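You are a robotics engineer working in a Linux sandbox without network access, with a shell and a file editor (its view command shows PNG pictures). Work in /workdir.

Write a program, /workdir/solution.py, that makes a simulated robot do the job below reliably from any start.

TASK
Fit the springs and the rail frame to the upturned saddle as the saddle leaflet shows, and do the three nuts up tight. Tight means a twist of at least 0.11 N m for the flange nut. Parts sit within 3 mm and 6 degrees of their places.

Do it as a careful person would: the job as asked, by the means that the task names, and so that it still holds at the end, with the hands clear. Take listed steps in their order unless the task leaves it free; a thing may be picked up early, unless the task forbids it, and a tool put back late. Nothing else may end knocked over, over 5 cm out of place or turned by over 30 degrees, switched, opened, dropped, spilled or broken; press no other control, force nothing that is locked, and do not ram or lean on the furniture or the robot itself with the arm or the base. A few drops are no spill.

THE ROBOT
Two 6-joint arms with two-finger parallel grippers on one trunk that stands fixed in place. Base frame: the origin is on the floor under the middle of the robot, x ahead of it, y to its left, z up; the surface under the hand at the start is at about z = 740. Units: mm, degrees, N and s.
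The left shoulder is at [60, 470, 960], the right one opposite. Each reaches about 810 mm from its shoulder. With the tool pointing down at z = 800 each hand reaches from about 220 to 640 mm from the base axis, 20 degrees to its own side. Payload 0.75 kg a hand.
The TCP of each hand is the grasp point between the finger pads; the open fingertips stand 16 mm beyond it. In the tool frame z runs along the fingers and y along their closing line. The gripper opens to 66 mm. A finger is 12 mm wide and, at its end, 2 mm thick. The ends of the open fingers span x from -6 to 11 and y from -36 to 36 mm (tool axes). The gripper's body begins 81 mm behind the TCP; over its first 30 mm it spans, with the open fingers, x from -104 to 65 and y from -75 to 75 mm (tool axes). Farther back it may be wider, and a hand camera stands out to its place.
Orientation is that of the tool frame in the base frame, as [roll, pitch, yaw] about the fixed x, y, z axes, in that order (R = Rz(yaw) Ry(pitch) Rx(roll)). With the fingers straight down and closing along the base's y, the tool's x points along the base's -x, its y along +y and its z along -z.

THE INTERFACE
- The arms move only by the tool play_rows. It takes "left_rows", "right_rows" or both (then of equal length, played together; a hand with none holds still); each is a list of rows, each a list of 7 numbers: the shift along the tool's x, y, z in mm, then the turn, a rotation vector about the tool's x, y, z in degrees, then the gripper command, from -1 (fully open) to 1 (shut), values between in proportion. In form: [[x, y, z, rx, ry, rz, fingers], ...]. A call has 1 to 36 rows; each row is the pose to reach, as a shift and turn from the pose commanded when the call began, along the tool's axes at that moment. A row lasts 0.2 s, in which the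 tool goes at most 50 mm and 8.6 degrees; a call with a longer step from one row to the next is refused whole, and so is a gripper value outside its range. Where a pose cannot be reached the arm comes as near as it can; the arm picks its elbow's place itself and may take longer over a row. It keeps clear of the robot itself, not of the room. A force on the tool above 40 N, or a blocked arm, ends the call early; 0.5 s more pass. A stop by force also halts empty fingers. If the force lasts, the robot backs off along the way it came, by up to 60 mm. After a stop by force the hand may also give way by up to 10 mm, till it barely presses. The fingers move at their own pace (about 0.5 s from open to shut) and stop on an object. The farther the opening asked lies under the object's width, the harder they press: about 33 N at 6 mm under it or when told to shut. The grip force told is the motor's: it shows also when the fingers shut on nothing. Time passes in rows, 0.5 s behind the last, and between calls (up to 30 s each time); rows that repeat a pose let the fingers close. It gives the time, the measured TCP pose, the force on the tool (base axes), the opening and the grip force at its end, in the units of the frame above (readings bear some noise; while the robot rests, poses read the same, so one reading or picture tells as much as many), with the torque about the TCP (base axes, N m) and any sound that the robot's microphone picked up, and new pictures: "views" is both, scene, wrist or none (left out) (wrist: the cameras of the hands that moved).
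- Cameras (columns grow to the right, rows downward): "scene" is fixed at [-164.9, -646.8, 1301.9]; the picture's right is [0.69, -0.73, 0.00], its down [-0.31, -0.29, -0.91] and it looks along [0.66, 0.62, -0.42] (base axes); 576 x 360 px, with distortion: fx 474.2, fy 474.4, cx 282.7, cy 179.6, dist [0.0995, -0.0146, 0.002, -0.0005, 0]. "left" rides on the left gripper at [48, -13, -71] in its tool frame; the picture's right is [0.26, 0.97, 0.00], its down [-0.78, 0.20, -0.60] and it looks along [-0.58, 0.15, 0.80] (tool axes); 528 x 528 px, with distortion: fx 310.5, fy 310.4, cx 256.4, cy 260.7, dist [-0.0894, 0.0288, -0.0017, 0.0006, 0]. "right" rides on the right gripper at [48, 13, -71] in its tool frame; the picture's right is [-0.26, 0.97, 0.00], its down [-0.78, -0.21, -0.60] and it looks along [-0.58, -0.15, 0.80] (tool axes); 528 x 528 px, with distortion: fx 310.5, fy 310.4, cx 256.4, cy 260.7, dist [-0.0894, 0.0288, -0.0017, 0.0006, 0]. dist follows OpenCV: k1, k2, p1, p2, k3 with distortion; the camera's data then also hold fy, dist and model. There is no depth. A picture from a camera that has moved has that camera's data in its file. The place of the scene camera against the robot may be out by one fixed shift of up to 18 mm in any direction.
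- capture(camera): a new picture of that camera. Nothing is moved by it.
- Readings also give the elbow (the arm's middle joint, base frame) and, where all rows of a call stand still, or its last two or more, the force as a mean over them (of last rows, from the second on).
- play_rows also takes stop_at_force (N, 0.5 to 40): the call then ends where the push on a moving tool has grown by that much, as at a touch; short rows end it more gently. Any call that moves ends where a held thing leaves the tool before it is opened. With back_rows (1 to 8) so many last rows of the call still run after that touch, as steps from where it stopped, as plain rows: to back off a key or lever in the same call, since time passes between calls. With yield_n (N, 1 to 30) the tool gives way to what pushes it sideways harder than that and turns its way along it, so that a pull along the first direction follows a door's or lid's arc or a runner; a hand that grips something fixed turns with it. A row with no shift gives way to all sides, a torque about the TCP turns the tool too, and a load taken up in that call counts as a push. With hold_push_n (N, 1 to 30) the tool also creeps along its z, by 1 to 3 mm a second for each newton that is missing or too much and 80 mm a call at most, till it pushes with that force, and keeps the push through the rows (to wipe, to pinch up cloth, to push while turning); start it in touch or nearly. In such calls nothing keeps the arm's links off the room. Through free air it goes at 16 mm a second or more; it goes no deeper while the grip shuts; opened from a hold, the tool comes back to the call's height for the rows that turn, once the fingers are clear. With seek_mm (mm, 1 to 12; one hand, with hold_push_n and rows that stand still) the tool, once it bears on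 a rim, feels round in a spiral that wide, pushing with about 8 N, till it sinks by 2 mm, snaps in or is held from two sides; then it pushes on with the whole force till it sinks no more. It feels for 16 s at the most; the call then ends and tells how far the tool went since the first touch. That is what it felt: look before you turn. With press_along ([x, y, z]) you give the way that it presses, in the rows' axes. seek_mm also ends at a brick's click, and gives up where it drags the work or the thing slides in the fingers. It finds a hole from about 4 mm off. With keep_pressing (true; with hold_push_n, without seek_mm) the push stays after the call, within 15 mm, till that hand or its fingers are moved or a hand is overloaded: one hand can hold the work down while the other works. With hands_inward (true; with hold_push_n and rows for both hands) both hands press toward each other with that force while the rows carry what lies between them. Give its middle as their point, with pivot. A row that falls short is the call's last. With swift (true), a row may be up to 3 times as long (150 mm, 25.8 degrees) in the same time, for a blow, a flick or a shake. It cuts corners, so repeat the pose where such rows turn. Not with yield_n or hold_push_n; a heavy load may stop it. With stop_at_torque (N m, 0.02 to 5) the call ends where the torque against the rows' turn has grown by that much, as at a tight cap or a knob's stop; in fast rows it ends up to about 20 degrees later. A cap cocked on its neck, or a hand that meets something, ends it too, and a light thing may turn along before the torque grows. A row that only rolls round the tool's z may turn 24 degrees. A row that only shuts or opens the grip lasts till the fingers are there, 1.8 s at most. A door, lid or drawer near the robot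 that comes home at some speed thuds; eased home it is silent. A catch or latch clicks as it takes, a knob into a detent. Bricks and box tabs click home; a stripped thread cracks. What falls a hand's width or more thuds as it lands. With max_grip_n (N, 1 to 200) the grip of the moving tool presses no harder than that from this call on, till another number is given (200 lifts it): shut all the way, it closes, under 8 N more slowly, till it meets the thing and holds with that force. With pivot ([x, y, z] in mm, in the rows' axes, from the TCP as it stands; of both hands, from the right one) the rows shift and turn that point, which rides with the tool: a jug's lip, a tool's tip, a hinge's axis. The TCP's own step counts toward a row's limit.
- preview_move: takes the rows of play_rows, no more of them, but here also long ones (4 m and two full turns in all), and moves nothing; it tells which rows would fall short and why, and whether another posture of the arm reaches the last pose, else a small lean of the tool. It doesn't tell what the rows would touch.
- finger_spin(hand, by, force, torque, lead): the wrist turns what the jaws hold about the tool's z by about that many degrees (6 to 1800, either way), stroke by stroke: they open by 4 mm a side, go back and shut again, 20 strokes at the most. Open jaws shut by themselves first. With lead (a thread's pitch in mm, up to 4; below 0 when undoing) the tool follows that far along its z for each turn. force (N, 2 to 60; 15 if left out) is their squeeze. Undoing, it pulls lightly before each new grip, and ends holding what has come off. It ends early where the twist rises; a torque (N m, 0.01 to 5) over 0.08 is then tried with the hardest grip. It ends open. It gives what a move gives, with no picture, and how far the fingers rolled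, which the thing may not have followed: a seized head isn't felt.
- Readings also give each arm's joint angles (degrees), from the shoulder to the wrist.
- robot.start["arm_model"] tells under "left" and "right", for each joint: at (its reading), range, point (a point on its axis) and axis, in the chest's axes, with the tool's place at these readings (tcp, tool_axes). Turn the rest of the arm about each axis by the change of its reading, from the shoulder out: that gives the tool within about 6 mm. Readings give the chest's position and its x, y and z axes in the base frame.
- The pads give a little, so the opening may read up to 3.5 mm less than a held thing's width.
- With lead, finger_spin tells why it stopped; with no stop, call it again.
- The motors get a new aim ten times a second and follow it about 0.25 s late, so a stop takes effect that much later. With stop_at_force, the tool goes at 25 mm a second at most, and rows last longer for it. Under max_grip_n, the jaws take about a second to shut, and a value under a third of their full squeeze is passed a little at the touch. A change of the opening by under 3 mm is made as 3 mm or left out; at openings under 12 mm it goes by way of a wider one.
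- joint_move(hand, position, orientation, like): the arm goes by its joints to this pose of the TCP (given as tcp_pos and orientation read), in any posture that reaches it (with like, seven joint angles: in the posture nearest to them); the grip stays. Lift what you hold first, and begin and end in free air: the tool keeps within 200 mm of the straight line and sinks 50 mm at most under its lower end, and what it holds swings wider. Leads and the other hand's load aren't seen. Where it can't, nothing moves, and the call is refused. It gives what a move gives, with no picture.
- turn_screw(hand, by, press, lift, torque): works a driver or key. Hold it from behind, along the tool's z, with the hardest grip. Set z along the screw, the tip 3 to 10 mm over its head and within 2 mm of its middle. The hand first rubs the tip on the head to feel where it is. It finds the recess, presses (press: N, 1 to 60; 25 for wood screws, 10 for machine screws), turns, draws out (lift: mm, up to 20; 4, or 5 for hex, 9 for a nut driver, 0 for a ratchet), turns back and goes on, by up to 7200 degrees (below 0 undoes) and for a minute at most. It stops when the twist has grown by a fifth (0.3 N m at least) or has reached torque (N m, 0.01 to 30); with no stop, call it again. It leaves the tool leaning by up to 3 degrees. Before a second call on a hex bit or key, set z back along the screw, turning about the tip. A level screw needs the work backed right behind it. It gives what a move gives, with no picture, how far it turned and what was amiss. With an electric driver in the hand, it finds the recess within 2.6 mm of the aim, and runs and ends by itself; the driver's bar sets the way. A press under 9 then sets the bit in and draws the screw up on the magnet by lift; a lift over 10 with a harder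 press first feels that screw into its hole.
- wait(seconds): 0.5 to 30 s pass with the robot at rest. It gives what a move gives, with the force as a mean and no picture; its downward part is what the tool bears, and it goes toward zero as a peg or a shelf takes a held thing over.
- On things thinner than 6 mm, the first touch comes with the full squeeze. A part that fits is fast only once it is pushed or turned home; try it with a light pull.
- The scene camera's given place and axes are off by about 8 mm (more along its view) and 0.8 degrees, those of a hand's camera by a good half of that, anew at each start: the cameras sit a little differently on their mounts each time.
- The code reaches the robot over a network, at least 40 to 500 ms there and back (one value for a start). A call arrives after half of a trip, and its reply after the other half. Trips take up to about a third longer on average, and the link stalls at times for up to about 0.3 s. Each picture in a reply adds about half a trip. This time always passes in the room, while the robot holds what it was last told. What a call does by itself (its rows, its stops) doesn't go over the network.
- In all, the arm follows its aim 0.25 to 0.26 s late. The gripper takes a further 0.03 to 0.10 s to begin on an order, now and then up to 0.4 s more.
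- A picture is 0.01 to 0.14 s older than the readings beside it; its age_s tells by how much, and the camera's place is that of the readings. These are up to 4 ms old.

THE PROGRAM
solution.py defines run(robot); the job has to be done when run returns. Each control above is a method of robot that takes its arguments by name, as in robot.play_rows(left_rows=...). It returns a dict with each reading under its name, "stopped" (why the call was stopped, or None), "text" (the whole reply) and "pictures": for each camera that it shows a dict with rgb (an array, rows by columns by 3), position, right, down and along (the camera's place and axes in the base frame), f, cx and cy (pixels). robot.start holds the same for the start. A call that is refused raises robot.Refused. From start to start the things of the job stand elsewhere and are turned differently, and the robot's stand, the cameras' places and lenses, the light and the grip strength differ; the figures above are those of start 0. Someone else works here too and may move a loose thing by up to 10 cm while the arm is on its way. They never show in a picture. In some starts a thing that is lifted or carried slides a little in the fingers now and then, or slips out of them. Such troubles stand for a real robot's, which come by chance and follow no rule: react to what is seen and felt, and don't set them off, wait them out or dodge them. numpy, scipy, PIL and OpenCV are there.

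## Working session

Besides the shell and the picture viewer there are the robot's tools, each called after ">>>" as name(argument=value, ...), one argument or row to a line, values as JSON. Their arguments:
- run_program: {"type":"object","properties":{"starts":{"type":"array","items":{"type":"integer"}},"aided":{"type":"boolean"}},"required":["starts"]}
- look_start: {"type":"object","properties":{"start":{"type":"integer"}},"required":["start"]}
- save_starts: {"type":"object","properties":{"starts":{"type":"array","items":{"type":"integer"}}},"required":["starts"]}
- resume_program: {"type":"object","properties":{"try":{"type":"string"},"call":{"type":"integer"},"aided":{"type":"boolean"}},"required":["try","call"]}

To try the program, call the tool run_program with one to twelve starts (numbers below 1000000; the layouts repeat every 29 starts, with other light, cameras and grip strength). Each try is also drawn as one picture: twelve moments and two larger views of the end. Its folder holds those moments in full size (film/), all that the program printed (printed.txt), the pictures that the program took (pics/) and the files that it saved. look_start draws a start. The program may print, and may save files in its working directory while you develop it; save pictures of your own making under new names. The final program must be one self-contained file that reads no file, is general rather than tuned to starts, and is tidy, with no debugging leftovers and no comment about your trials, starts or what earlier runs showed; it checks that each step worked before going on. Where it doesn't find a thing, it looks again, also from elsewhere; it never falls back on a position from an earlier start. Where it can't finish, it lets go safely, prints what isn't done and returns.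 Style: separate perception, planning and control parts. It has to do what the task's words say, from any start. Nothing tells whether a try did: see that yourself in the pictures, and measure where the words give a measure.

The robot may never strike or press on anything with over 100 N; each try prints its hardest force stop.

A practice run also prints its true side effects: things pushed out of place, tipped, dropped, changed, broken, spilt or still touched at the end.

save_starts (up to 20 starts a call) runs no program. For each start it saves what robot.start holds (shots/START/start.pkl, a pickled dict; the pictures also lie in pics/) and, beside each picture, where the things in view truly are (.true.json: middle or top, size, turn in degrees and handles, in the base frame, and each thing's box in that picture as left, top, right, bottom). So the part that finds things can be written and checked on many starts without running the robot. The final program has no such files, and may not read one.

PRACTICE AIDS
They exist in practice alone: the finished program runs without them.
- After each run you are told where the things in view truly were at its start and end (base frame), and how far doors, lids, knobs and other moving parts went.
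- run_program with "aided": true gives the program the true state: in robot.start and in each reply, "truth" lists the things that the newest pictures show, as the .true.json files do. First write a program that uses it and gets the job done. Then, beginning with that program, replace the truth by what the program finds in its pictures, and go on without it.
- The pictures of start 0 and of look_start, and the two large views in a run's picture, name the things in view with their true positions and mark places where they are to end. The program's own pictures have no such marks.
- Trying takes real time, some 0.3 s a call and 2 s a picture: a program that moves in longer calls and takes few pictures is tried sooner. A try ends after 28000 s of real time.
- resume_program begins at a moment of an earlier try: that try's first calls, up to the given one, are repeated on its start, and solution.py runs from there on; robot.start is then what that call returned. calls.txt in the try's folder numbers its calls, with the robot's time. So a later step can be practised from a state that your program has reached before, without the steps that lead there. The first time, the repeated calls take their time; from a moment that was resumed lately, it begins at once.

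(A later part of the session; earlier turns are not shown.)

>>> run_program(
  starts=[153,154,156,158,159,160,164,165,166,170,171,148],
  aided=true,
)

```text
start 153: the program ran to its end; ended at 1145 s after 374 calls; force stops 0; side effects: none; picture: runs/027_start153/film.png
truly, at the start (base frame, mm): spring cup middle [385.0, 200.0, 761.0], turned -90.0 degrees; spring cup middle [385.0, 340.0, 757.0], turned -90.0 degrees; large coil spring middle [468.0, 401.0, 770.0], turned -83.0 degrees; spring cup middle [460.0, 200.0, 761.0], turned -90.0 degrees; spring cup middle [460.0, 340.0, 757.0], turned -90.0 degrees; large coil spring middle [605.0, 304.0, 779.0], turned 117.0 degrees; small nose spring middle [611.0, 71.0, 769.0], turned -168.0 degrees; rail frame middle [361.0, -266.0, 763.0], turned 84.0 degrees; cross brace middle [550.0, 295.0, 760.0], turned -90.0 degrees; flange nut middle [555.0, -167.0, 762.0], turned -90.0 degrees; flange nut middle [555.0, -229.0, 762.0], turned -90.0 degrees; flange nut middle [555.0, -291.0, 762.0], turned -90.0 degrees; saddle top middle [455.0, 15.0, 805.0], turned -90.0 degrees; saddle board middle [480.0, 10.0, 764.0], turned -90.0 degrees
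truly, at the end (base frame, mm): spring cup middle [395.0, 91.0, 776.0], turned -76.0 degrees; spring cup middle [514.0, 89.0, 833.0], turned -31.0 degrees; large coil spring middle [514.0, 89.0, 805.0], turned -83.0 degrees; spring cup middle [395.0, 92.0, 833.0], turned -121.0 degrees; large coil spring middle [394.0, 92.0, 805.0], turned 98.0 degrees; small nose spring middle [451.0, -79.0, 792.0], turned -178.0 degrees; rail frame middle [453.0, 5.0, 837.0], turned -91.0 degrees; cross brace middle [454.0, 91.0, 843.0], turned -1.0 degrees; flange nut middle [395.0, 92.0, 851.0], turned 161.0 degrees; flange nut middle [452.0, -79.0, 821.0], turned -139.0 degrees; flange nut middle [515.0, 90.0, 851.0], turned 153.0 degrees; cage nut middle [590.0, -515.0, 761.0], turned -90.0 degrees; saddle top middle [453.0, 15.0, 805.0], turned -91.0 degrees
c374 The saddle is assembled and its three nuts are tight.
real time 3630

start 154: the program ran to its end; ended at 1628 s after 446 calls; force stops 0; side effects: sd nut on the floor; picture: runs/027_start154/film.png
truly, at the start (base frame, mm): spring cup middle [385.0, 100.0, 761.0], turned -90.0 degrees; spring cup middle [385.0, 240.0, 757.0], turned -90.0 degrees; large coil spring middle [304.0, -136.0, 770.0], turned 164.0 degrees; spring cup middle [460.0, 100.0, 761.0], turned -90.0 degrees; spring cup middle [460.0, 240.0, 757.0], turned -90.0 degrees; large coil spring middle [309.0, 207.0, 770.0], turned 24.0 degrees; small nose spring middle [308.0, 37.0, 760.0], turned 124.0 degrees; rail frame middle [440.0, -341.0, 782.0], turned -90.0 degrees; cross brace middle [550.0, 195.0, 760.0], turned -90.0 degrees; flange nut middle [555.0, -267.0, 762.0], turned -90.0 degrees; flange nut middle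 [555.0, -329.0, 762.0], turned -90.0 degrees; flange nut middle [555.0, -391.0, 762.0], turned -90.0 degrees; saddle top middle [455.0, -85.0, 805.0], turned -90.0 degrees; saddle board middle [480.0, -90.0, 764.0], turned -90.0 degrees
truly, at the end (base frame, mm): spring cup middle [514.0, -10.0, 776.0], turned -110.0 degrees; spring cup middle [394.0, -10.0, 833.0], turned -164.0 degrees; large coil spring middle [514.0, -9.0, 805.0], turned -166.0 degrees; spring cup middle [515.0, -10.0, 833.0], turned -165.0 degrees; small nose spring middle [455.0, -180.0, 792.0], turned 99.0 degrees; rail frame middle [455.0, -96.0, 837.0], turned -90.0 degrees; cross brace middle [455.0, -10.0, 844.0], turned 0.0 degrees; flange nut middle [514.0, -9.0, 859.0], turned -11.0 degrees; flange nut middle [464.0, -244.0, 757.0], turned -105.0 degrees; saddle board middle [480.0, -90.0, 764.0], turned -90.0 degrees; saddle top middle [455.0, -85.0, 805.0], turned -90.0 degrees; cage nut middle [590.0, -615.0, 761.0], turned -90.0 degrees
c98 Setback: the upper spring cup on the near stud is not seen in its place.
c183 Setback: the flange nut on the near stud is not seen in its place.
c219 Setback: the flange nut cannot be found.
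c261 Setback: the right arm was stopped on its way.
c299 Setback: the flange nut cannot be found.
c336 Setback: the flange nut cannot be found.
c372 Setback: the flange nut cannot be found.
c407 Setback: the flange nut cannot be found.
c444 Setback: the flange nut cannot be found.
c446 Not done: the flange nut on the near stud is not fitted; the flange nut on the nose stud is not fitted; the flange nut on the far stud is not tight.
real time 2945

start 156: the program ran to its end; ended at 590 s after 148 calls; force stops 0; side effects: none; picture: runs/027_start156/film.png
truly, at the start (base frame, mm): spring cup middle [385.0, 200.0, 761.0], turned -90.0 degrees; spring cup middle [385.0, 340.0, 757.0], turned -90.0 degrees; large coil spring middle [600.0, 357.0, 779.0], turned 5.0 degrees; spring cup middle [460.0, 200.0, 761.0], turned -90.0 degrees; spring cup middle [460.0, 340.0, 757.0], turned -90.0 degrees; large coil spring middle [460.0, 270.0, 779.0], turned -90.0 degrees; small nose spring middle [600.0, 156.0, 769.0], turned 172.0 degrees; rail frame middle [440.0, -241.0, 782.0], turned -90.0 degrees; cross brace middle [550.0, 295.0, 760.0], turned -90.0 degrees; flange nut middle [555.0, -167.0, 762.0], turned -90.0 degrees; flange nut middle [555.0, -229.0, 762.0], turned -90.0 degrees; flange nut middle [555.0, -291.0, 762.0], turned -90.0 degrees; saddle top middle [455.0, 15.0, 805.0], turned -90.0 degrees; saddle board middle [480.0, 10.0, 764.0], turned -90.0 degrees
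truly, at the end (base frame, mm): spring cup middle [386.0, 201.0, 761.0], turned -87.0 degrees; spring cup middle [385.0, 341.0, 757.0], turned -90.0 degrees; large coil spring middle [600.0, 358.0, 779.0], turned 4.0 degrees; spring cup middle [461.0, 201.0, 761.0], turned -84.0 degrees; spring cup middle [460.0, 341.0, 757.0], turned -90.0 degrees; large coil spring middle [460.0, 271.0, 779.0], turned -90.0 degrees; small nose spring middle [600.0, 157.0, 769.0], turned 172.0 degrees; rail frame middle [440.0, -240.0, 782.0], turned -90.0 degrees; cross brace middle [550.0, 296.0, 760.0], turned -90.0 degrees; flange nut middle [555.0, -290.0, 762.0], turned -90.0 degrees; cage nut middle [590.0, -515.0, 761.0], turned -90.0 degrees; cage nut middle [590.0, -580.0, 761.0], turned -90.0 degrees; saddle top middle [455.0, 15.0, 805.0], turned -90.0 degrees
c18 Setback: the lower spring cup is not held rightly.
c37 Setback: the lower spring cup is not held rightly.
c55 Setback: the lower spring cup is not held rightly.
c73 Setback: the lower spring cup is not held rightly.
c91 Setback: the lower spring cup is not held rightly.
c109 Setback: the lower spring cup is not held rightly.
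c127 Setback: the lower spring cup is not held rightly.
c145 Setback: the lower spring cup is not held rightly.
c148 Not done: the lower spring cup on the far stud is not fitted; the lower spring cup on the near stud is not fitted; the large spring on the far stud is not fitted; the large spring on the near stud is not fitted; the upper spring cup on the far stud is not fitted; the upper spring cup on the near stud is not fitted; the nose spring on the nose stud is not fitted; the rail frame is not fitted; the cross brace is not fitted; the flange nut on the far stud is not fitted; the flange nut on the near stud is not fitted; the flange nut on the nose stud is not fitted.
real time 993

start 158: the program ran to its end; ended at 1205 s after 433 calls; force stops 0; side effects: none; picture: runs/027_start158/film.png
truly, at the start (base frame, mm): spring cup middle [385.0, 100.0, 761.0], turned -90.0 degrees; spring cup middle [385.0, 240.0, 757.0], turned -90.0 degrees; large coil spring middle [302.0, 151.0, 770.0], turned -178.0 degrees; spring cup middle [460.0, 100.0, 761.0], turned -90.0 degrees; spring cup middle [460.0, 240.0, 757.0], turned -90.0 degrees; large coil spring middle [305.0, 278.0, 770.0], turned -43.0 degrees; small nose spring middle [612.0, -69.0, 769.0], turned -145.0 degrees; rail frame middle [405.0, -420.0, 761.0], turned 78.0 degrees; cross brace middle [550.0, 195.0, 760.0], turned -90.0 degrees; flange nut middle [555.0, -267.0, 762.0], turned -90.0 degrees; flange nut middle [555.0, -329.0, 762.0], turned -90.0 degrees; flange nut middle [555.0, -391.0, 762.0], turned -90.0 degrees; saddle top middle [455.0, -85.0, 805.0], turned -90.0 degrees; saddle board middle [480.0, -90.0, 764.0], turned -90.0 degrees
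truly, at the end (base frame, mm): spring cup middle [513.0, -9.0, 776.0], turned -121.0 degrees; spring cup middle [393.0, -9.0, 833.0], turned -165.0 degrees; large coil spring middle [513.0, -10.0, 805.0], turned 153.0 degrees; spring cup middle [393.0, -9.0, 776.0], turned -76.0 degrees; spring cup middle [513.0, -9.0, 833.0], turned -165.0 degrees; large coil spring middle [393.0, -9.0, 805.0], turned -132.0 degrees; small nose spring middle [453.0, -179.0, 792.0], turned -104.0 degrees; rail frame middle [453.0, -95.0, 837.0], turned -90.0 degrees; cross brace middle [453.0, -8.0, 843.0], turned 0.0 degrees; flange nut middle [513.0, -9.0, 851.0], turned 148.0 degrees; flange nut middle [393.0, -9.0, 851.0], turned 104.0 degrees; flange nut middle [453.0, -179.0, 821.0], turned -140.0 degrees; saddle board middle [480.0, -90.0, 764.0], turned -90.0 degrees; saddle top middle [453.0, -84.0, 805.0], turned -90.0 degrees; cage nut middle [590.0, -615.0, 761.0], turned -90.0 degrees
c172 Setback: the flange nut on the near stud is not seen in its place.
c433 The saddle is assembled and its three nuts are tight.
real time 4119

start 159: the program ran to its end; ended at 1678 s after 540 calls; force stops 0; side effects: none; picture: runs/027_start159/film.png
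truly, at the start (base frame, mm): spring cup middle [335.0, 50.0, 761.0], turned -90.0 degrees; spring cup middle [335.0, 190.0, 757.0], turned -90.0 degrees; large coil spring middle [394.0, 253.0, 770.0], turned -91.0 degrees; spring cup middle [410.0, 50.0, 761.0], turned -90.0 degrees; spring cup middle [410.0, 190.0, 757.0], turned -90.0 degrees; large coil spring middle [464.0, 251.0, 770.0], turned 81.0 degrees; small nose spring middle [274.0, 258.0, 760.0], turned -121.0 degrees; rail frame middle [365.0, -443.0, 764.0], turned -6.0 degrees; cross brace middle [500.0, 145.0, 760.0], turned -90.0 degrees; flange nut middle [505.0, -317.0, 762.0], turned -90.0 degrees; flange nut middle [505.0, -379.0, 762.0], turned -90.0 degrees; flange nut middle [505.0, -441.0, 762.0], turned -90.0 degrees; saddle top middle [405.0, -135.0, 805.0], turned -90.0 degrees; saddle board middle [430.0, -140.0, 764.0], turned -90.0 degrees
truly, at the end (base frame, mm): spring cup middle [345.0, -61.0, 833.0], turned -30.0 degrees; large coil spring middle [345.0, -60.0, 805.0], turned -60.0 degrees; spring cup middle [345.0, -61.0, 776.0], turned -74.0 degrees; small nose spring middle [405.0, -230.0, 792.0], turned -147.0 degrees; rail frame middle [405.0, -147.0, 837.0], turned -90.0 degrees; cross brace middle [404.0, -61.0, 844.0], turned 0.0 degrees; flange nut middle [355.0, -121.0, 774.0], turned -69.0 degrees; saddle board middle [430.0, -140.0, 764.0], turned -90.0 degrees; saddle top middle [405.0, -136.0, 805.0], turned -90.0 degrees; saddle leaflet middle [700.0, -415.0, 873.0], turned -90.0 degrees; cage nut middle [540.0, -665.0, 761.0], turned -90.0 degrees
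c187 Setback: the flange nut on the far stud is not seen in its place.
c235 Setback: the flange nut on the far stud is not seen in its place.
c317 Setback: the flange nut cannot be found.
c349 Setback: the flange nut cannot be found.
c381 Setback: the flange nut cannot be found.
c412 Setback: the flange nut cannot be found.
c444 Setback: the flange nut cannot be found.
c476 Setback: the flange nut cannot be found.
c507 Setback: the flange nut cannot be found.
c539 Setback: the flange nut cannot be found.
c540 Not done: the flange nut on the near stud is not fitted; the flange nut on the nose stud is not fitted; the flange nut on the far stud is not tight.
real time 3028

start 160: the program ran to its end; ended at 1028 s after 369 calls; force stops 0; side effects: none; picture: runs/027_start160/film.png
truly, at the start (base frame, mm): spring cup middle [385.0, 200.0, 761.0], turned -90.0 degrees; spring cup middle [385.0, 340.0, 757.0], turned -90.0 degrees; large coil spring middle [305.0, 354.0, 770.0], turned -154.0 degrees; spring cup middle [460.0, 200.0, 761.0], turned -90.0 degrees; spring cup middle [460.0, 340.0, 757.0], turned -90.0 degrees; large coil spring middle [396.0, 407.0, 770.0], turned 119.0 degrees; small nose spring middle [593.0, 99.0, 769.0], turned -2.0 degrees; rail frame middle [440.0, -241.0, 782.0], turned -90.0 degrees; cross brace middle [550.0, 295.0, 760.0], turned -90.0 degrees; flange nut middle [555.0, -167.0, 762.0], turned -90.0 degrees; flange nut middle [555.0, -229.0, 762.0], turned -90.0 degrees; flange nut middle [555.0, -291.0, 762.0], turned -90.0 degrees; saddle top middle [455.0, 15.0, 805.0], turned -90.0 degrees; saddle board middle [480.0, 10.0, 764.0], turned -90.0 degrees
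truly, at the end (base frame, mm): spring cup middle [394.0, 92.0, 776.0], turned -77.0 degrees; spring cup middle [514.0, 90.0, 833.0], turned 165.0 degrees; large coil spring middle [393.0, 91.0, 805.0], turned -169.0 degrees; spring cup middle [514.0, 90.0, 776.0], turned 1.0 degrees; spring cup middle [394.0, 92.0, 833.0], turned -130.0 degrees; large coil spring middle [513.0, 90.0, 805.0], turned 14.0 degrees; small nose spring middle [451.0, -78.0, 792.0], turned 25.0 degrees; rail frame middle [452.0, 5.0, 837.0], turned -91.0 degrees; cross brace middle [454.0, 92.0, 843.0], turned -1.0 degrees; flange nut middle [451.0, -79.0, 821.0], turned -84.0 degrees; flange nut middle [514.0, 90.0, 851.0], turned 140.0 degrees; flange nut middle [394.0, 92.0, 851.0], turned -94.0 degrees; cage nut middle [590.0, -515.0, 761.0], turned -90.0 degrees; saddle top middle [453.0, 16.0, 805.0], turned -91.0 degrees; dust shield middle [655.0, -515.0, 759.0], turned -90.0 degrees
c369 The saddle is assembled and its three nuts are tight.
real time 3535

start 164: the program ran to its end; ended at 1193 s after 379 calls; force stops 0; side effects: none; picture: runs/027_start164/film.png
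truly, at the start (base frame, mm): spring cup middle [335.0, 150.0, 761.0], turned -90.0 degrees; spring cup middle [335.0, 290.0, 757.0], turned -90.0 degrees; large coil spring middle [410.0, 218.0, 779.0], turned -21.0 degrees; spring cup middle [410.0, 150.0, 761.0], turned -90.0 degrees; spring cup middle [410.0, 290.0, 757.0], turned -90.0 degrees; large coil spring middle [258.0, 185.0, 770.0], turned -44.0 degrees; small nose spring middle [463.0, 133.0, 769.0], turned -20.0 degrees; rail frame middle [378.0, -313.0, 764.0], turned 104.0 degrees; cross brace middle [500.0, 245.0, 760.0], turned -90.0 degrees; flange nut middle [505.0, -217.0, 762.0], turned -90.0 degrees; flange nut middle [505.0, -279.0, 762.0], turned -90.0 degrees; flange nut middle [505.0, -341.0, 762.0], turned -90.0 degrees; saddle top middle [405.0, -35.0, 805.0], turned -90.0 degrees; saddle board middle [430.0, -40.0, 764.0], turned -90.0 degrees
truly, at the end (base frame, mm): spring cup middle [345.0, 43.0, 833.0], turned -106.0 degrees; spring cup middle [345.0, 42.0, 776.0], turned -61.0 degrees; large coil spring middle [345.0, 42.0, 805.0], turned -14.0 degrees; small nose spring middle [402.0, -129.0, 792.0], turned 9.0 degrees; rail frame middle [403.0, -44.0, 837.0], turned -91.0 degrees; cross brace middle [405.0, 42.0, 843.0], turned 179.0 degrees; flange nut middle [402.0, -129.0, 821.0], turned -78.0 degrees; flange nut middle [345.0, 43.0, 851.0], turned -152.0 degrees; cage nut middle [540.0, -565.0, 761.0], turned -90.0 degrees; dust shield middle [605.0, -565.0, 759.0], turned -90.0 degrees; saddle leaflet middle [700.0, -315.0, 873.0], turned -90.0 degrees; saddle board middle [429.0, -40.0, 764.0], turned -90.0 degrees
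c60 Setback: the left arm was stopped on its way.
c166 Setback: the left arm was stopped on its way.
c379 The saddle is assembled and its three nuts are tight.
real time 3598

start 165: the program ran to its end; ended at 1336 s after 495 calls; force stops 0; side effects: none; picture: runs/027_start165/film.png
truly, at the start (base frame, mm): spring cup middle [385.0, 100.0, 761.0], turned -90.0 degrees; spring cup middle [385.0, 240.0, 757.0], turned -90.0 degrees; large coil spring middle [303.0, 34.0, 770.0], turned 147.0 degrees; spring cup middle [460.0, 100.0, 761.0], turned -90.0 degrees; spring cup middle [460.0, 240.0, 757.0], turned -90.0 degrees; large coil spring middle [305.0, 178.0, 770.0], turned -63.0 degrees; small nose spring middle [524.0, 306.0, 760.0], turned 121.0 degrees; rail frame middle [424.0, -431.0, 763.0], turned -180.0 degrees; cross brace middle [550.0, 195.0, 760.0], turned -90.0 degrees; flange nut middle [555.0, -267.0, 762.0], turned -90.0 degrees; flange nut middle [555.0, -329.0, 762.0], turned -90.0 degrees; flange nut middle [555.0, -391.0, 762.0], turned -90.0 degrees; saddle top middle [455.0, -85.0, 805.0], turned -90.0 degrees; saddle board middle [480.0, -90.0, 764.0], turned -90.0 degrees
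truly, at the end (base frame, mm): spring cup middle [513.0, -9.0, 776.0], turned -133.0 degrees; spring cup middle [393.0, -8.0, 833.0], turned -150.0 degrees; large coil spring middle [512.0, -9.0, 805.0], turned 161.0 degrees; spring cup middle [393.0, -8.0, 776.0], turned -74.0 degrees; spring cup middle [513.0, -9.0, 833.0], turned -163.0 degrees; large coil spring middle [392.0, -8.0, 805.0], turned -107.0 degrees; small nose spring middle [452.0, -178.0, 792.0], turned 12.0 degrees; rail frame middle [452.0, -94.0, 837.0], turned -90.0 degrees; cross brace middle [452.0, -8.0, 843.0], turned 0.0 degrees; saddle board middle [480.0, -90.0, 764.0], turned -90.0 degrees; saddle top middle [453.0, -84.0, 805.0], turned -90.0 degrees; cage nut middle [590.0, -615.0, 761.0], turned -90.0 degrees
c495 The saddle is assembled and its three nuts are tight.
real time 4597

start 166: the program ran to its end; ended at 1695 s after 417 calls; force stops 0; side effects: none; picture: runs/027_start166/film.png
truly, at the start (base frame, mm): spring cup middle [385.0, 50.0, 761.0], turned -90.0 degrees; spring cup middle [385.0, 190.0, 757.0], turned -90.0 degrees; large coil spring middle [317.0, 248.0, 770.0], turned 160.0 degrees; spring cup middle [460.0, 50.0, 761.0], turned -90.0 degrees; spring cup middle [460.0, 190.0, 757.0], turned -90.0 degrees; large coil spring middle [302.0, -85.0, 770.0], turned 37.0 degrees; small nose spring middle [472.0, 254.0, 760.0], turned -29.0 degrees; rail frame middle [440.0, -391.0, 782.0], turned -90.0 degrees; cross brace middle [550.0, 145.0, 760.0], turned -90.0 degrees; flange nut middle [555.0, -317.0, 762.0], turned -90.0 degrees; flange nut middle [555.0, -379.0, 762.0], turned -90.0 degrees; flange nut middle [555.0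, -441.0, 762.0], turned -90.0 degrees; saddle top middle [455.0, -135.0, 805.0], turned -90.0 degrees; saddle board middle [480.0, -140.0, 764.0], turned -90.0 degrees
truly, at the end (base frame, mm): spring cup middle [515.0, -61.0, 776.0], turned -120.0 degrees; spring cup middle [486.0, 30.0, 753.0], turned 151.0 degrees; large coil spring middle [514.0, -61.0, 805.0], turned 51.0 degrees; small nose spring middle [472.0, 254.0, 760.0], turned -29.0 degrees; rail frame middle [440.0, -391.0, 782.0], turned -90.0 degrees; cross brace middle [550.0, 145.0, 760.0], turned -90.0 degrees; flange nut middle [555.0, -317.0, 762.0], turned -90.0 degrees; flange nut middle [555.0, -379.0, 762.0], turned -90.0 degrees; flange nut middle [555.0, -441.0, 762.0], turned -90.0 degrees; saddle board middle [480.0, -140.0, 764.0], turned -90.0 degrees; saddle top middle [454.0, -137.0, 805.0], turned -90.0 degrees
c90 Setback: the left arm was stopped on its way.
c182 Setback: the upper spring cup cannot be found.
c217 Setback: the upper spring cup cannot be found.
c249 Setback: the upper spring cup cannot be found.
c284 Setback: the upper spring cup cannot be found.
c316 Setback: the upper spring cup cannot be found.
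c348 Setback: the upper spring cup cannot be found.
c380 Setback: the upper spring cup cannot be found.
c415 Setback: the upper spring cup cannot be found.
c417 Not done: the upper spring cup on the near stud is not fitted; the nose spring on the nose stud is not fitted; the rail frame is not fitted; the cross brace is not fitted; the flange nut on the far stud is not fitted; the flange nut on the near stud is not fitted; the flange nut on the nose stud is not fitted.
real time 3013

start 170: the program ran to its end; ended at 1201 s after 346 calls; force stops 0; side effects: none; picture: runs/027_start170/film.png
truly, at the start (base frame, mm): spring cup middle [385.0, 50.0, 761.0], turned -90.0 degrees; spring cup middle [385.0, 190.0, 757.0], turned -90.0 degrees; large coil spring middle [615.0, 194.0, 779.0], turned 104.0 degrees; spring cup middle [460.0, 50.0, 761.0], turned -90.0 degrees; spring cup middle [460.0, 190.0, 757.0], turned -90.0 degrees; large coil spring middle [612.0, -9.0, 779.0], turned -149.0 degrees; small nose spring middle [298.0, 242.0, 751.0], turned -128.0 degrees; rail frame middle [419.0, -469.0, 764.0], turned -174.0 degrees; cross brace middle [550.0, 145.0, 760.0], turned -90.0 degrees; flange nut middle [555.0, -317.0, 762.0], turned -90.0 degrees; flange nut middle [555.0, -379.0, 762.0], turned -90.0 degrees; flange nut middle [555.0, -441.0, 762.0], turned -90.0 degrees; saddle top middle [455.0, -135.0, 805.0], turned -90.0 degrees; saddle board middle [480.0, -140.0, 764.0], turned -90.0 degrees
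truly, at the end (base frame, mm): spring cup middle [513.0, -58.0, 776.0], turned -121.0 degrees; large coil spring middle [513.0, -57.0, 805.0], turned 104.0 degrees; spring cup middle [393.0, -59.0, 776.0], turned -75.0 degrees; large coil spring middle [395.0, -49.0, 811.0], turned 167.0 degrees; small nose spring middle [298.0, 242.0, 751.0], turned -128.0 degrees; rail frame middle [420.0, -469.0, 764.0], turned -174.0 degrees; cross brace middle [550.0, 145.0, 760.0], turned -90.0 degrees; flange nut middle [555.0, -317.0, 762.0], turned -90.0 degrees; flange nut middle [555.0, -379.0, 762.0], turned -90.0 degrees; flange nut middle [555.0, -441.0, 762.0], turned -90.0 degrees; saddle board middle [480.0, -140.0, 764.0], turned -90.0 degrees; saddle top middle [453.0, -134.0, 805.0], turned -90.0 degrees
c113 Setback: the upper spring cup on the near stud is not seen in its place.
c149 Setback: the upper spring cup on the near stud is not seen in its place.
c188 Setback: the upper spring cup on the near stud is not seen in its place.
c224 Setback: the upper spring cup on the near stud is not seen in its place.
c261 Setback: the upper spring cup on the near stud is not seen in its place.
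c298 Setback: the upper spring cup on the near stud is not seen in its place.
c322 Setback: the upper spring cup is not where it was.
c345 Setback: the upper spring cup is not where it was.
c346 Not done: the upper spring cup on the near stud is not fitted; the nose spring on the nose stud is not fitted; the rail frame is not fitted; the cross brace is not fitted; the flange nut on the far stud is not fitted; the flange nut on the near stud is not fitted; the flange nut on the nose stud is not fitted.
real time 2567

start 171: the program ran to its end; ended at 1157 s after 386 calls; force stops 0; side effects: none; picture: runs/027_start171/film.png
truly, at the start (base frame, mm): spring cup middle [385.0, 100.0, 761.0], turned -90.0 degrees; spring cup middle [385.0, 240.0, 757.0], turned -90.0 degrees; large coil spring middle [324.0, 303.0, 770.0], turned 155.0 degrees; spring cup middle [460.0, 100.0, 761.0], turned -90.0 degrees; spring cup middle [460.0, 240.0, 757.0], turned -90.0 degrees; large coil spring middle [608.0, -46.0, 779.0], turned 15.0 degrees; small nose spring middle [306.0, 52.0, 760.0], turned -86.0 degrees; rail frame middle [423.0, -394.0, 764.0], turned -107.0 degrees; cross brace middle [550.0, 195.0, 760.0], turned -90.0 degrees; flange nut middle [555.0, -267.0, 762.0], turned -90.0 degrees; flange nut middle [555.0, -329.0, 762.0], turned -90.0 degrees; flange nut middle [555.0, -391.0, 762.0], turned -90.0 degrees; saddle top middle [455.0, -85.0, 805.0], turned -90.0 degrees; saddle board middle [480.0, -90.0, 764.0], turned -90.0 degrees
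truly, at the end (base frame, mm): spring cup middle [512.0, -10.0, 776.0], turned -117.0 degrees; spring cup middle [392.0, -10.0, 833.0], turned -75.0 degrees; large coil spring middle [391.0, -10.0, 805.0], turned -168.0 degrees; spring cup middle [392.0, -9.0, 776.0], turned -72.0 degrees; spring cup middle [512.0, -10.0, 833.0], turned -44.0 degrees; large coil spring middle [512.0, -10.0, 805.0], turned 39.0 degrees; small nose spring middle [452.0, -180.0, 792.0], turned -115.0 degrees; rail frame middle [452.0, -96.0, 837.0], turned -90.0 degrees; cross brace middle [452.0, -9.0, 843.0], turned 0.0 degrees; flange nut middle [513.0, -9.0, 851.0], turned -166.0 degrees; flange nut middle [453.0, -179.0, 821.0], turned -89.0 degrees; flange nut middle [393.0, -9.0, 851.0], turned 39.0 degrees; saddle board middle [479.0, -90.0, 764.0], turned -90.0 degrees; saddle top middle [453.0, -85.0, 805.0], turned -90.0 degrees
c386 The saddle is assembled and its three nuts are tight.
real time 4369

start 148: the program ran to its end; ended at 1567 s after 495 calls; force stops 0; side effects: none; picture: runs/027_start148/film.png
truly, at the start (base frame, mm): spring cup middle [385.0, 250.0, 761.0], turned -90.0 degrees; spring cup middle [385.0, 390.0, 757.0], turned -90.0 degrees; large coil spring middle [313.0, 443.0, 770.0], turned 91.0 degrees; spring cup middle [460.0, 250.0, 761.0], turned -90.0 degrees; spring cup middle [460.0, 390.0, 757.0], turned -90.0 degrees; large coil spring middle [460.0, 320.0, 779.0], turned -90.0 degrees; small nose spring middle [301.0, 27.0, 751.0], turned -90.0 degrees; rail frame middle [425.0, -199.0, 773.0], turned -98.0 degrees; cross brace middle [550.0, 345.0, 760.0], turned -90.0 degrees; flange nut middle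 [555.0, -117.0, 762.0], turned -90.0 degrees; flange nut middle [555.0, -179.0, 762.0], turned -90.0 degrees; flange nut middle [555.0, -241.0, 762.0], turned -90.0 degrees; saddle top middle [455.0, 65.0, 805.0], turned -90.0 degrees; saddle board middle [480.0, 60.0, 764.0], turned -90.0 degrees; folded orange t-shirt middle [775.0, 342.0, 771.0], turned -89.0 degrees; folded orange t-shirt middle [780.0, 348.0, 750.0], turned -91.0 degrees
truly, at the end (base frame, mm): spring cup middle [394.0, 141.0, 776.0], turned -89.0 degrees; spring cup middle [513.0, 140.0, 833.0], turned -122.0 degrees; large coil spring middle [394.0, 142.0, 805.0], turned 50.0 degrees; spring cup middle [514.0, 140.0, 776.0], turned -1.0 degrees; spring cup middle [394.0, 141.0, 833.0], turned -120.0 degrees; large coil spring middle [513.0, 140.0, 805.0], turned -104.0 degrees; small nose spring middle [452.0, -29.0, 792.0], turned -88.0 degrees; rail frame middle [453.0, 56.0, 837.0], turned -90.0 degrees; cross brace middle [454.0, 141.0, 843.0], turned 0.0 degrees; flange nut middle [514.0, 141.0, 851.0], turned 172.0 degrees; flange nut middle [394.0, 141.0, 851.0], turned -113.0 degrees; cage nut middle [590.0, -465.0, 761.0], turned -90.0 degrees; saddle top middle [453.0, 66.0, 805.0], turned -90.0 degrees; cage nut middle [590.0, -530.0, 761.0], turned -90.0 degrees; dust shield middle [655.0, -465.0, 759.0], turned -90.0 degrees; saddle board middle [479.0, 61.0, 764.0], turned -90.0 degrees
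c131 Setback: the nose spring on the nose stud is not seen in its place.
c157 Setback: the rail frame is not seen in its place.
c191 Setback: the rail frame is not seen in its place.
c285 Setback: the flange nut is not where it was.
c495 The saddle is assembled and its three nuts are tight.
real time 4454
```

```bash
cd /workdir && cat dev/t.sh && source dev/t.sh && t 027_start156 8 19 170; echo ------; t 027_start154 165 184 170
```

```text
t () 
{ 
    awk -v a="$2" -v b="$3" '{ if (match($0,/ c[0-9]+ /)) c=substr($0,RSTART+2,RLENGTH-3)+0; if (c>=a && c<=b) print }' runs/$1/trace.txt | cut -c1-${4:-175}
}
  jump r c8 t20 rt32 tip [396.2 -44.4 978.6] err [-1.2 -1.0 4.1 0.2 -0.1 -0.2]
  see#9 right share 0.79 n 696 d [0.1 0.1 0.1 0.1 -0.0 -0.0] |u| 1.0 sd [0.46 0.39 0.31] saddle [0.1 0.0 0.1]
  r c10 t24 rt39 tip [-146.9 -99.1 210.4] err [-0.3 0.7 0.3 0.2 -0.0 -0.1] q [56 -50 55 -4 91 -0] F [4 7 0] tw 0.04 op 66.0
  see#10 right share 0.71 n 675 d [-1.3 1.3 -0.3 0.2 0.4 0.1] |u| 1.4 sd [0.43 0.45 0.41] saddle [0.0 0.0 0.1]
  r c11 t27 rt44 tip [8.1 -107.8 190.2] err [-0.0 -1.0 -0.7 -0.2 -0.0 0.1] q [43 -39 40 -4 80 -0] F [4 2 0] tw 0.03 op 66.0
  see#11 right share 0.77 n 347 d [0.2 -0.8 -0.9 -0.1 -0.0 -0.1] |u| 0.9 sd [0.47 0.40 0.42] saddle [0.0 0.1 0.1]
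  r c12 t30 rt48 tip [26.9 -262.3 209.3] err [-0.7 -0.0 -0.9 0.0 0.0 -0.0] q [28 -44 44 -4 95 -0] F [-3 -1 -3] tw 0.02 op 66.0
  see#12 right share 0.82 n 217 d [-0.2 -0.3 -0.8 0.1 0.1 0.1] |u| 0.8 sd [0.73 0.80 0.34] saddle [0.0 0.1 0.1]
  r c13 t33 rt52 tip [-140.9 -325.6 209.8] err [-0.4 -0.2 -0.7 -0.0 -0.0 0.1] q [31 -79 97 -5 78 -1] F [2 2 -0] tw 0.00 op 66.0
  see#13 right share 0.87 n 213 d [-1.1 0.3 -0.9 0.0 0.2 0.1] |u| 0.7 sd [0.85 0.65 0.93] saddle [0.0 0.1 0.1]
  FOUND rail frame [-39.9 -240.9 35.5] [-0 -0 0]
  FOUND large spring [120.4 348.4 0.0] [0 -0 -0]
  FOUND large spring [-19.8 260.5 0.0] [-0 -0 -0]
  FOUND upper spring cup [-95.3 330.0 4.0] [0 0 0]
  FOUND upper spring cup [-20.1 330.1 4.0] [0 0 0]
  FOUND lower spring cup [-95.2 190.0 8.0] [0 -0 -0]
  FOUND lower spring cup [-19.8 189.9 8.0] [0 -0 0]
  FOUND cross brace [70.6 285.5 9.0] [-0 -0 90]
  FOUND nose spring [119.7 146.9 0.0] [0 0 -0]
  FOUND flange nut [75.5 -239.2 8.0] [0 -0 -1]
  FOUND flange nut [75.4 -177.2 8.0] [0 -0 -0]
  FOUND flange nut [75.1 -301.3 8.0] [0 0 3]
  r c14 t55 rt140 tip [-180.5 -389.4 240.1] err [-0.4 1.2 -0.8 -0.0 0.3 0.2] q [23 -96 107 -4 79 21] F [3 1 2] tw 0.04 op 66.0
PLAN lower spring cup left cost 0.8+1.8 pitch 15->15 yaw -90->15 from [-95.2 190.0 8.0] to [34.9 80.2 28.0]
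  l c15 t59 rt145 tip [-92.0 188.4 63.2] err [2.7 -1.7 1.9 -0.1 -0.3 -0.0] q [-35 -58 98 -16 42 68] F [4 -4 0] tw -0.06 op 66.0
  see#15 left share 0.71 n 1321 d [-4.5 -1.5 0.9 -0.1 0.4 -0.5] |u| 2.1 sd [0.14 0.07 0.13] saddle [0.1 0.2 0.1]
    fit(pin_down) #15 share 0.77 n 117 d [0.1 -0.0 0.3 -0.8 0.1 0.0] at [-95.2 189.9 8.3] tilt [0.1 0.8]
    fit(_resight) #15 share 0.72 n 119 d [0.0 0.1 0.0 0.0 0.0 0.0] at [-95.1 189.9 8.0] tilt [-0.0 -0.0]
  l c16 t62 rt149 tip [-94.2 189.6 23.5] err [0.7 -0.3 1.4 -0.1 -0.2 -0.1] q [-35 -53 100 -18 36 71] F [1 -1 -2] tw -0.09 op 54.0
  see#16 left share 0.69 n 1196 d [0.4 -0.5 -0.2 -0.2 -0.0 0.1] |u| 2.1 sd [0.09 0.07 0.09] saddle [0.1 0.4 0.0]
    fit(pin_down) #16 share 0.78 n 120 d [-0.0 -0.0 0.1 -0.4 0.2 -0.0] at [-95.2 189.9 8.1] tilt [0.2 0.4]
    fit(_resight) #16 share 0.75 n 120 d [-0.0 0.0 0.0 0.0 0.0 0.0] at [-95.1 189.8 8.0] tilt [-0.0 0.0]
    fit(_resight) #16 share 0.23 n 107 d [-2.4 -0.5 0.0 0.0 0.0 0.0] at [-96.6 183.3 0.0] tilt [-0.0 0.0]
  l c17 t64 rt152 tip [-95.4 191.6 5.8] err [-0.3 1.6 -0.2 0.3 0.0 0.1] q [-35 -51 100 -19 34 72] F [-2 1 -2] tw 0.03 op 54.0
  set_opening 0 c18 t66 rt157 -> 27.4 gf 28.0
SAY c18 t66 rt157 Setback: the lower spring cup is not held rightly.
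JOB recover c18 t66 rt157
  set_opening 41.4 c19 t67 rt159 -> 41.3 gf 0.1
------
  r c165 t562 rt1441 tip [32.8 80.1 123.2] err [-0.4 0.0 -2.1 -0.2 0.0 0.0] q [45 -38 58 1 35 -2] F [5 5 -2] tw -0.04 op 13.2
  see#165 right share 0.56 n 307 d [0.0 0.1 -0.2 0.0 -0.0 0.0] |u| 0.7 sd [0.25 0.22 0.23] saddle [0.8 0.4 0.8]
    fit(_find_in_hand) #165 share 0.88 n 36 d [0.3 0.2 -0.1 0.1 -0.3 0.0] at [35.3 81.9 114.3] tilt [-0.2 0.1]
    fit(_find_in_hand) #165 share 0.90 n 35 d [1.0 0.7 -0.5 0.5 -1.3 0.4] at [36.0 82.4 114.0] tilt [-1.3 -0.3]
    IN HAND True hold [0.2 -0.6 3.5 0.4 10.5 -0.4] miss [-0.4 -0.7 -9.4 0.1 0.2 -0.1]
  _dip [11.1]
  r c166 t565 rt1467 tip [32.8 79.5 117.4] err [1.1 0.3 5.4 0.4 -0.4 0.1] q [45 -38 58 1 35 -3] F [-4 -4 -1] tw -0.03 op 13.2
  see#166 right share 0.54 n 321 d [-0.0 0.1 -0.2 0.0 -0.0 -0.0] |u| 0.9 sd [0.27 0.27 0.25] saddle [0.8 -0.1 1.0]
    fit(_find_in_hand) #166 share 0.87 n 35 d [0.3 0.2 -0.1 0.3 -0.4 -0.0] at [35.3 81.3 108.5] tilt [-0.2 0.1]
    fit(_find_in_hand) #166 share 0.87 n 27 d [1.0 1.2 1.8 4.2 -2.8 -0.9] at [36.0 82.4 110.4] tilt [-2.6 -3.8]
    IN HAND True hold [0.1 -0.6 3.6 0.4 10.1 -0.4] miss [-0.9 -0.4 -3.6 0.1 0.2 0.2]
  _lower [4.0]
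  r c167 t568 rt1504 tip [33.5 80.0 116.3] err [1.5 0.7 2.7 0.4 -0.3 0.0] q [45 -38 58 2 35 -3] F [2 1 -3] tw -0.01 op 13.2
  see#167 right share 0.55 n 315 d [0.2 0.1 -0.2 0.0 -0.1 0.0] |u| 1.1 sd [0.27 0.29 0.22] saddle [0.6 -0.1 1.0]
    fit(_find_in_hand) #167 share 0.89 n 36 d [0.3 0.2 -0.2 0.3 -0.3 -0.0] at [36.3 81.9 107.4] tilt [-0.4 -0.5]
    fit(_find_in_hand) #167 share 0.93 n 28 d [1.1 1.0 1.5 2.4 -2.1 -0.5] at [37.1 82.8 109.1] tilt [-2.2 -2.7]
    IN HAND True hold [0.0 -0.6 3.6 0.3 10.0 -0.3] miss [-2.0 -1.1 -2.5 -0.5 0.4 -0.1]
  _let_go []
  r c168 t570 rt1524 tip [33.6 80.0 117.4] err [0.0 -0.0 1.3 0.1 0.1 -0.0] q [45 -38 58 2 35 -3] F [5 6 -0] tw -0.07 op 13.2
  set_opening 25.0 c169 t572 rt1531 -> 25.2 gf 0.1
  r c170 t575 rt1535 tip [31.7 79.9 149.8] err [-1.4 -0.5 -3.0 -0.2 0.3 0.1] q [45 -40 55 2 40 -3] F [2 3 -2] tw -0.04 op 25.2
  see#170 right share 0.60 n 294 d [-0.1 -0.2 0.3 -0.0 0.0 -0.0] |u| 0.7 sd [0.31 0.28 0.37] saddle [1.1 0.2 1.0]
    fit(find_on_saddle) #170 share 0.79 n 66 d [0.2 0.0 -0.8 1.4 1.4 4.5] at [35.0 81.2 104.1] tilt [1.1 -1.9]
  ON SADDLE flange nut [0.2 0.0 -0.8 1.4 1.4 4.5]
STEP fit flange nut on the near stud c170 t575 rt1536
PLAN flange nut right cost 0.0+0.1 pitch 5->5 yaw 30->46 from [75.7 -176.8 8.0] to [-85.2 79.1 104.9]
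  r c171 t580 rt1548 tip [76.0 -179.1 68.5] err [0.4 -2.2 1.1 0.1 -0.2 0.1] q [22 -38 60 1 63 -11] F [3 1 -2] tw 0.04 op 65.2
  see#171 right share 0.68 n 134 d [-0.5 0.0 0.6 0.0 0.1 -0.1] |u| 0.8 sd [0.26 0.36 0.59] saddle [1.1 0.2 1.0]
    fit(pin_down) #171 share 0.62 n 76 d [0.7 0.3 -0.8 0.6 -0.0 -0.5] at [76.4 -176.4 7.2] tilt [-0.0 -0.6]
    fit(_resight) #171 share 0.63 n 74 d [-0.1 -0.0 0.0 0.0 -0.0 -0.3] at [75.9 -176.7 8.0] tilt [-0.0 0.0]
  r c172 t582 rt1555 tip [75.9 -177.1 25.2] err [-0.0 -0.5 1.2 0.2 -0.0 -0.2] q [22 -33 61 1 57 -10] F [-5 -2 -0] tw 0.06 op 25.2
  see#172 right share 0.61 n 101 d [-0.2 -0.1 0.4 -0.0 0.0 0.0] |u| 0.7 sd [0.24 0.29 0.52] saddle [1.1 0.2 1.0]
    fit(pin_down) #172 share 0.65 n 67 d [0.6 0.2 -0.3 0.5 0.1 0.2] at [76.6 -176.5 7.7] tilt [0.1 -0.5]
    fit(_resight) #172 share 0.64 n 67 d [-0.1 -0.0 0.0 0.0 0.0 0.7] at [76.4 -176.6 8.0] tilt [0.0 -0.0]
    fit(_resight) #172 share 0.48 n 51 d [0.3 -0.6 0.0 0.0 0.0 0.1] at [81.6 -175.8 0.0] tilt [0.0 -0.0]
  r c173 t585 rt1560 tip [76.2 -176.2 13.5] err [-0.2 0.4 1.5 -0.1 0.1 -0.3] q [22 -32 61 1 56 -10] F [-8 -4 0] tw -0.06 op 25.2
  r c174 t587 rt1564 tip [76.1 -175.9 12.6] err [-0.2 0.7 0.6 0.0 0.1 0.0] q [22 -32 61 1 56 -11] F [-5 -2 -1] tw 0.01 op 25.2
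  set_opening 0 c175 t588 rt1569 -> 13.2 gf 20.9
  r c176 t591 rt1580 tip [75.7 -177.3 41.7] err [-0.5 -0.6 -0.9 -0.1 0.0 0.1] q [22 -35 60 1 60 -10] F [-2 -1 -1] tw -0.02 op 13.2
  see#176 right share 0.58 n 34 d [0.0 0.1 0.1 0.0 -0.0 -0.0] |u| 0.2 sd [0.41 0.76 0.78] saddle [1.1 0.2 1.0]
    fit(_find_in_hand) #176 share 0.62 n 29 d [-0.7 -0.4 0.4 -0.3 0.5 -0.1] at [75.1 -177.7 37.5] tilt [0.5 0.4]
    fit(_find_in_hand) #176 share 0.78 n 26 d [2.3 0.7 -2.8 1.5 -2.4 -0.1] at [78.2 -176.5 34.3] tilt [-2.3 -1.3]
    IN HAND hold [-2.3 -0.6 3.6 -0.2 -2.9 0.1]
  r c177 t596 rt1589 tip [-88.9 78.1 137.5] err [-1.9 0.2 0.0 -0.1 0.1 0.0] q [54 -31 34 -0 85 7] F [-7 -9 -3] tw 0.03 op 13.2
  _thread [7.3]
  _align [11.8, 0.7]
  r c178 t599 rt1593 tip [-87.2 78.8 123.1] err [-0.6 0.1 -1.1 -0.0 0.1 0.0] q [54 -30 35 -0 83 6] F [-4 -6 -2] tw -0.01 op 13.2
  see#178 right share 0.56 n 536 d [0.1 -0.0 -0.1 -0.1 -0.1 -0.1] |u| 1.3 sd [0.24 0.25 0.23] saddle [0.7 0.5 0.7]
    fit(_find_in_hand) #178 share 0.69 n 26 d [0.3 0.1 -0.2 -0.0 -0.1 -0.0] at [-84.8 80.0 115.3] tilt [-0.1 0.1]
    fit(_find_in_hand) #178 share 0.71 n 27 d [0.5 0.1 -0.7 -1.2 0.9 -0.3] at [-84.6 80.0 114.9] tilt [0.9 1.3]
    IN HAND True hold [-2.5 -0.7 3.7 -0.1 -3.0 0.2] miss [-0.4 -0.3 -10.4 0.1 0.1 -0.3]
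  _dip [12.1]
  r c179 t602 rt1614 tip [-87.6 78.1 116.3] err [0.6 0.9 5.4 0.5 -0.4 -0.0] q [54 -29 35 -0 83 7] F [-4 -7 -0] tw -0.01 op 13.2
  see#179 right share 0.56 n 501 d [-0.1 0.1 -0.3 -0.0 0.0 -0.0] |u| 0.7 sd [0.20 0.22 0.21] saddle [0.6 0.3 0.7]
    fit(_find_in_hand) #179 share 0.73 n 27 d [0.3 0.0 -0.3 0.2 -0.3 0.0] at [-85.3 79.4 108.1] tilt [-0.1 0.4]
    fit(_find_in_hand) #179 share 0.76 n 27 d [0.5 0.2 -0.6 0.7 -1.0 0.3] at [-85.1 79.5 107.8] tilt [-0.7 -0.1]
    IN HAND True hold [-2.6 -0.8 4.0 -0.0 -3.3 0.1] miss [0.0 0.2 -3.2 0.4 0.1 -0.3]
  _lower [4.0]
  r c180 t604 rt1640 tip [-87.7 78.7 115.9] err [-0.1 0.2 3.2 0.1 -0.2 0.1] q [54 -30 36 -0 82 7] F [-7 -9 -2] tw 0.01 op 13.2
  see#180 right share 0.56 n 501 d [0.0 0.1 -0.2 -0.0 -0.0 -0.0] |u| 0.5 sd [0.19 0.21 0.20] saddle [0.5 0.3 0.6]
    fit(_find_in_hand) #180 share 0.62 n 27 d [0.3 0.0 -0.2 0.1 -0.1 -0.1] at [-85.2 80.0 107.9] tilt [-0.1 -0.1]
    fit(_find_in_hand) #180 share 0.64 n 27 d [0.5 0.1 -0.6 0.1 -0.2 -0.6] at [-85.0 80.1 107.5] tilt [-0.2 -0.2]
    IN HAND True hold [-2.7 -0.9 4.0 -0.1 -3.3 0.2] miss [-0.1 -0.3 -3.0 -0.1 0.1 -0.1]
  _let_go []
  r c181 t606 rt1645 tip [-87.7 78.5 116.1] err [-0.1 -0.2 0.3 -0.1 0.1 -0.0] q [54 -30 36 -0 82 7] F [-6 -9 -3] tw -0.00 op 13.2
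   c182 TEXT {} None |  ['heard: thud']
  set_opening 25.0 c182 t608 rt1655 -> 25.2 gf 0.0
   c183 TEXT {'views': 'wrist'} None |  ['heard: thud']
  r c183 t611 rt1660 tip [-87.1 79.0 150.5] err [0.4 0.1 -0.3 -0.1 -0.1 -0.0] q [54 -30 30 -0 88 7] F [7 11 2] tw -0.02 op 25.2
  see#183 right share 0.56 n 733 d [-0.2 -0.0 0.0 -0.0 -0.0 0.0] |u| 0.5 sd [0.24 0.23 0.20] saddle [0.5 0.3 0.5]
    fit(find_on_saddle) #183 share 0.30 n 80 d [-3.1 -0.0 -3.0 0.9 -0.6 -8.8] at [-88.3 79.8 101.9] tilt [-0.8 -1.0]
  ON SADDLE flange nut None
SAY c183 t611 rt1660 Setback: the flange nut on the near stud is not seen in its place.
JOB recover c183 t611 rt1660
STEP fit flange nut on the near stud c183 t611 rt1660
JOB inspect c183 t611 rt1660
  r c184 t614 rt1665 tip [-95.2 66.7 180.0] err [-0.0 0.6 -3.9 -0.3 0.2 -0.2] q [54 -39 40 0 84 -1] F [5 7 -0] tw 0.01 op 65.2
  see#184 right share 0.57 n 967 d [-0.0 0.1 -0.2 0.0 -0.0 -0.0] |u| 1.0 sd [0.25 0.24 0.18] saddle [0.6 0.5 0.5]
    fit(find_on_saddle) #184 share 0.41 n 72 d [-3.2 -0.3 -3.3 -0.4 -0.0 -14.0] at [-88.4 79.5 101.6] tilt [0.0 0.4]
  ON SADDLE flange nut None
```

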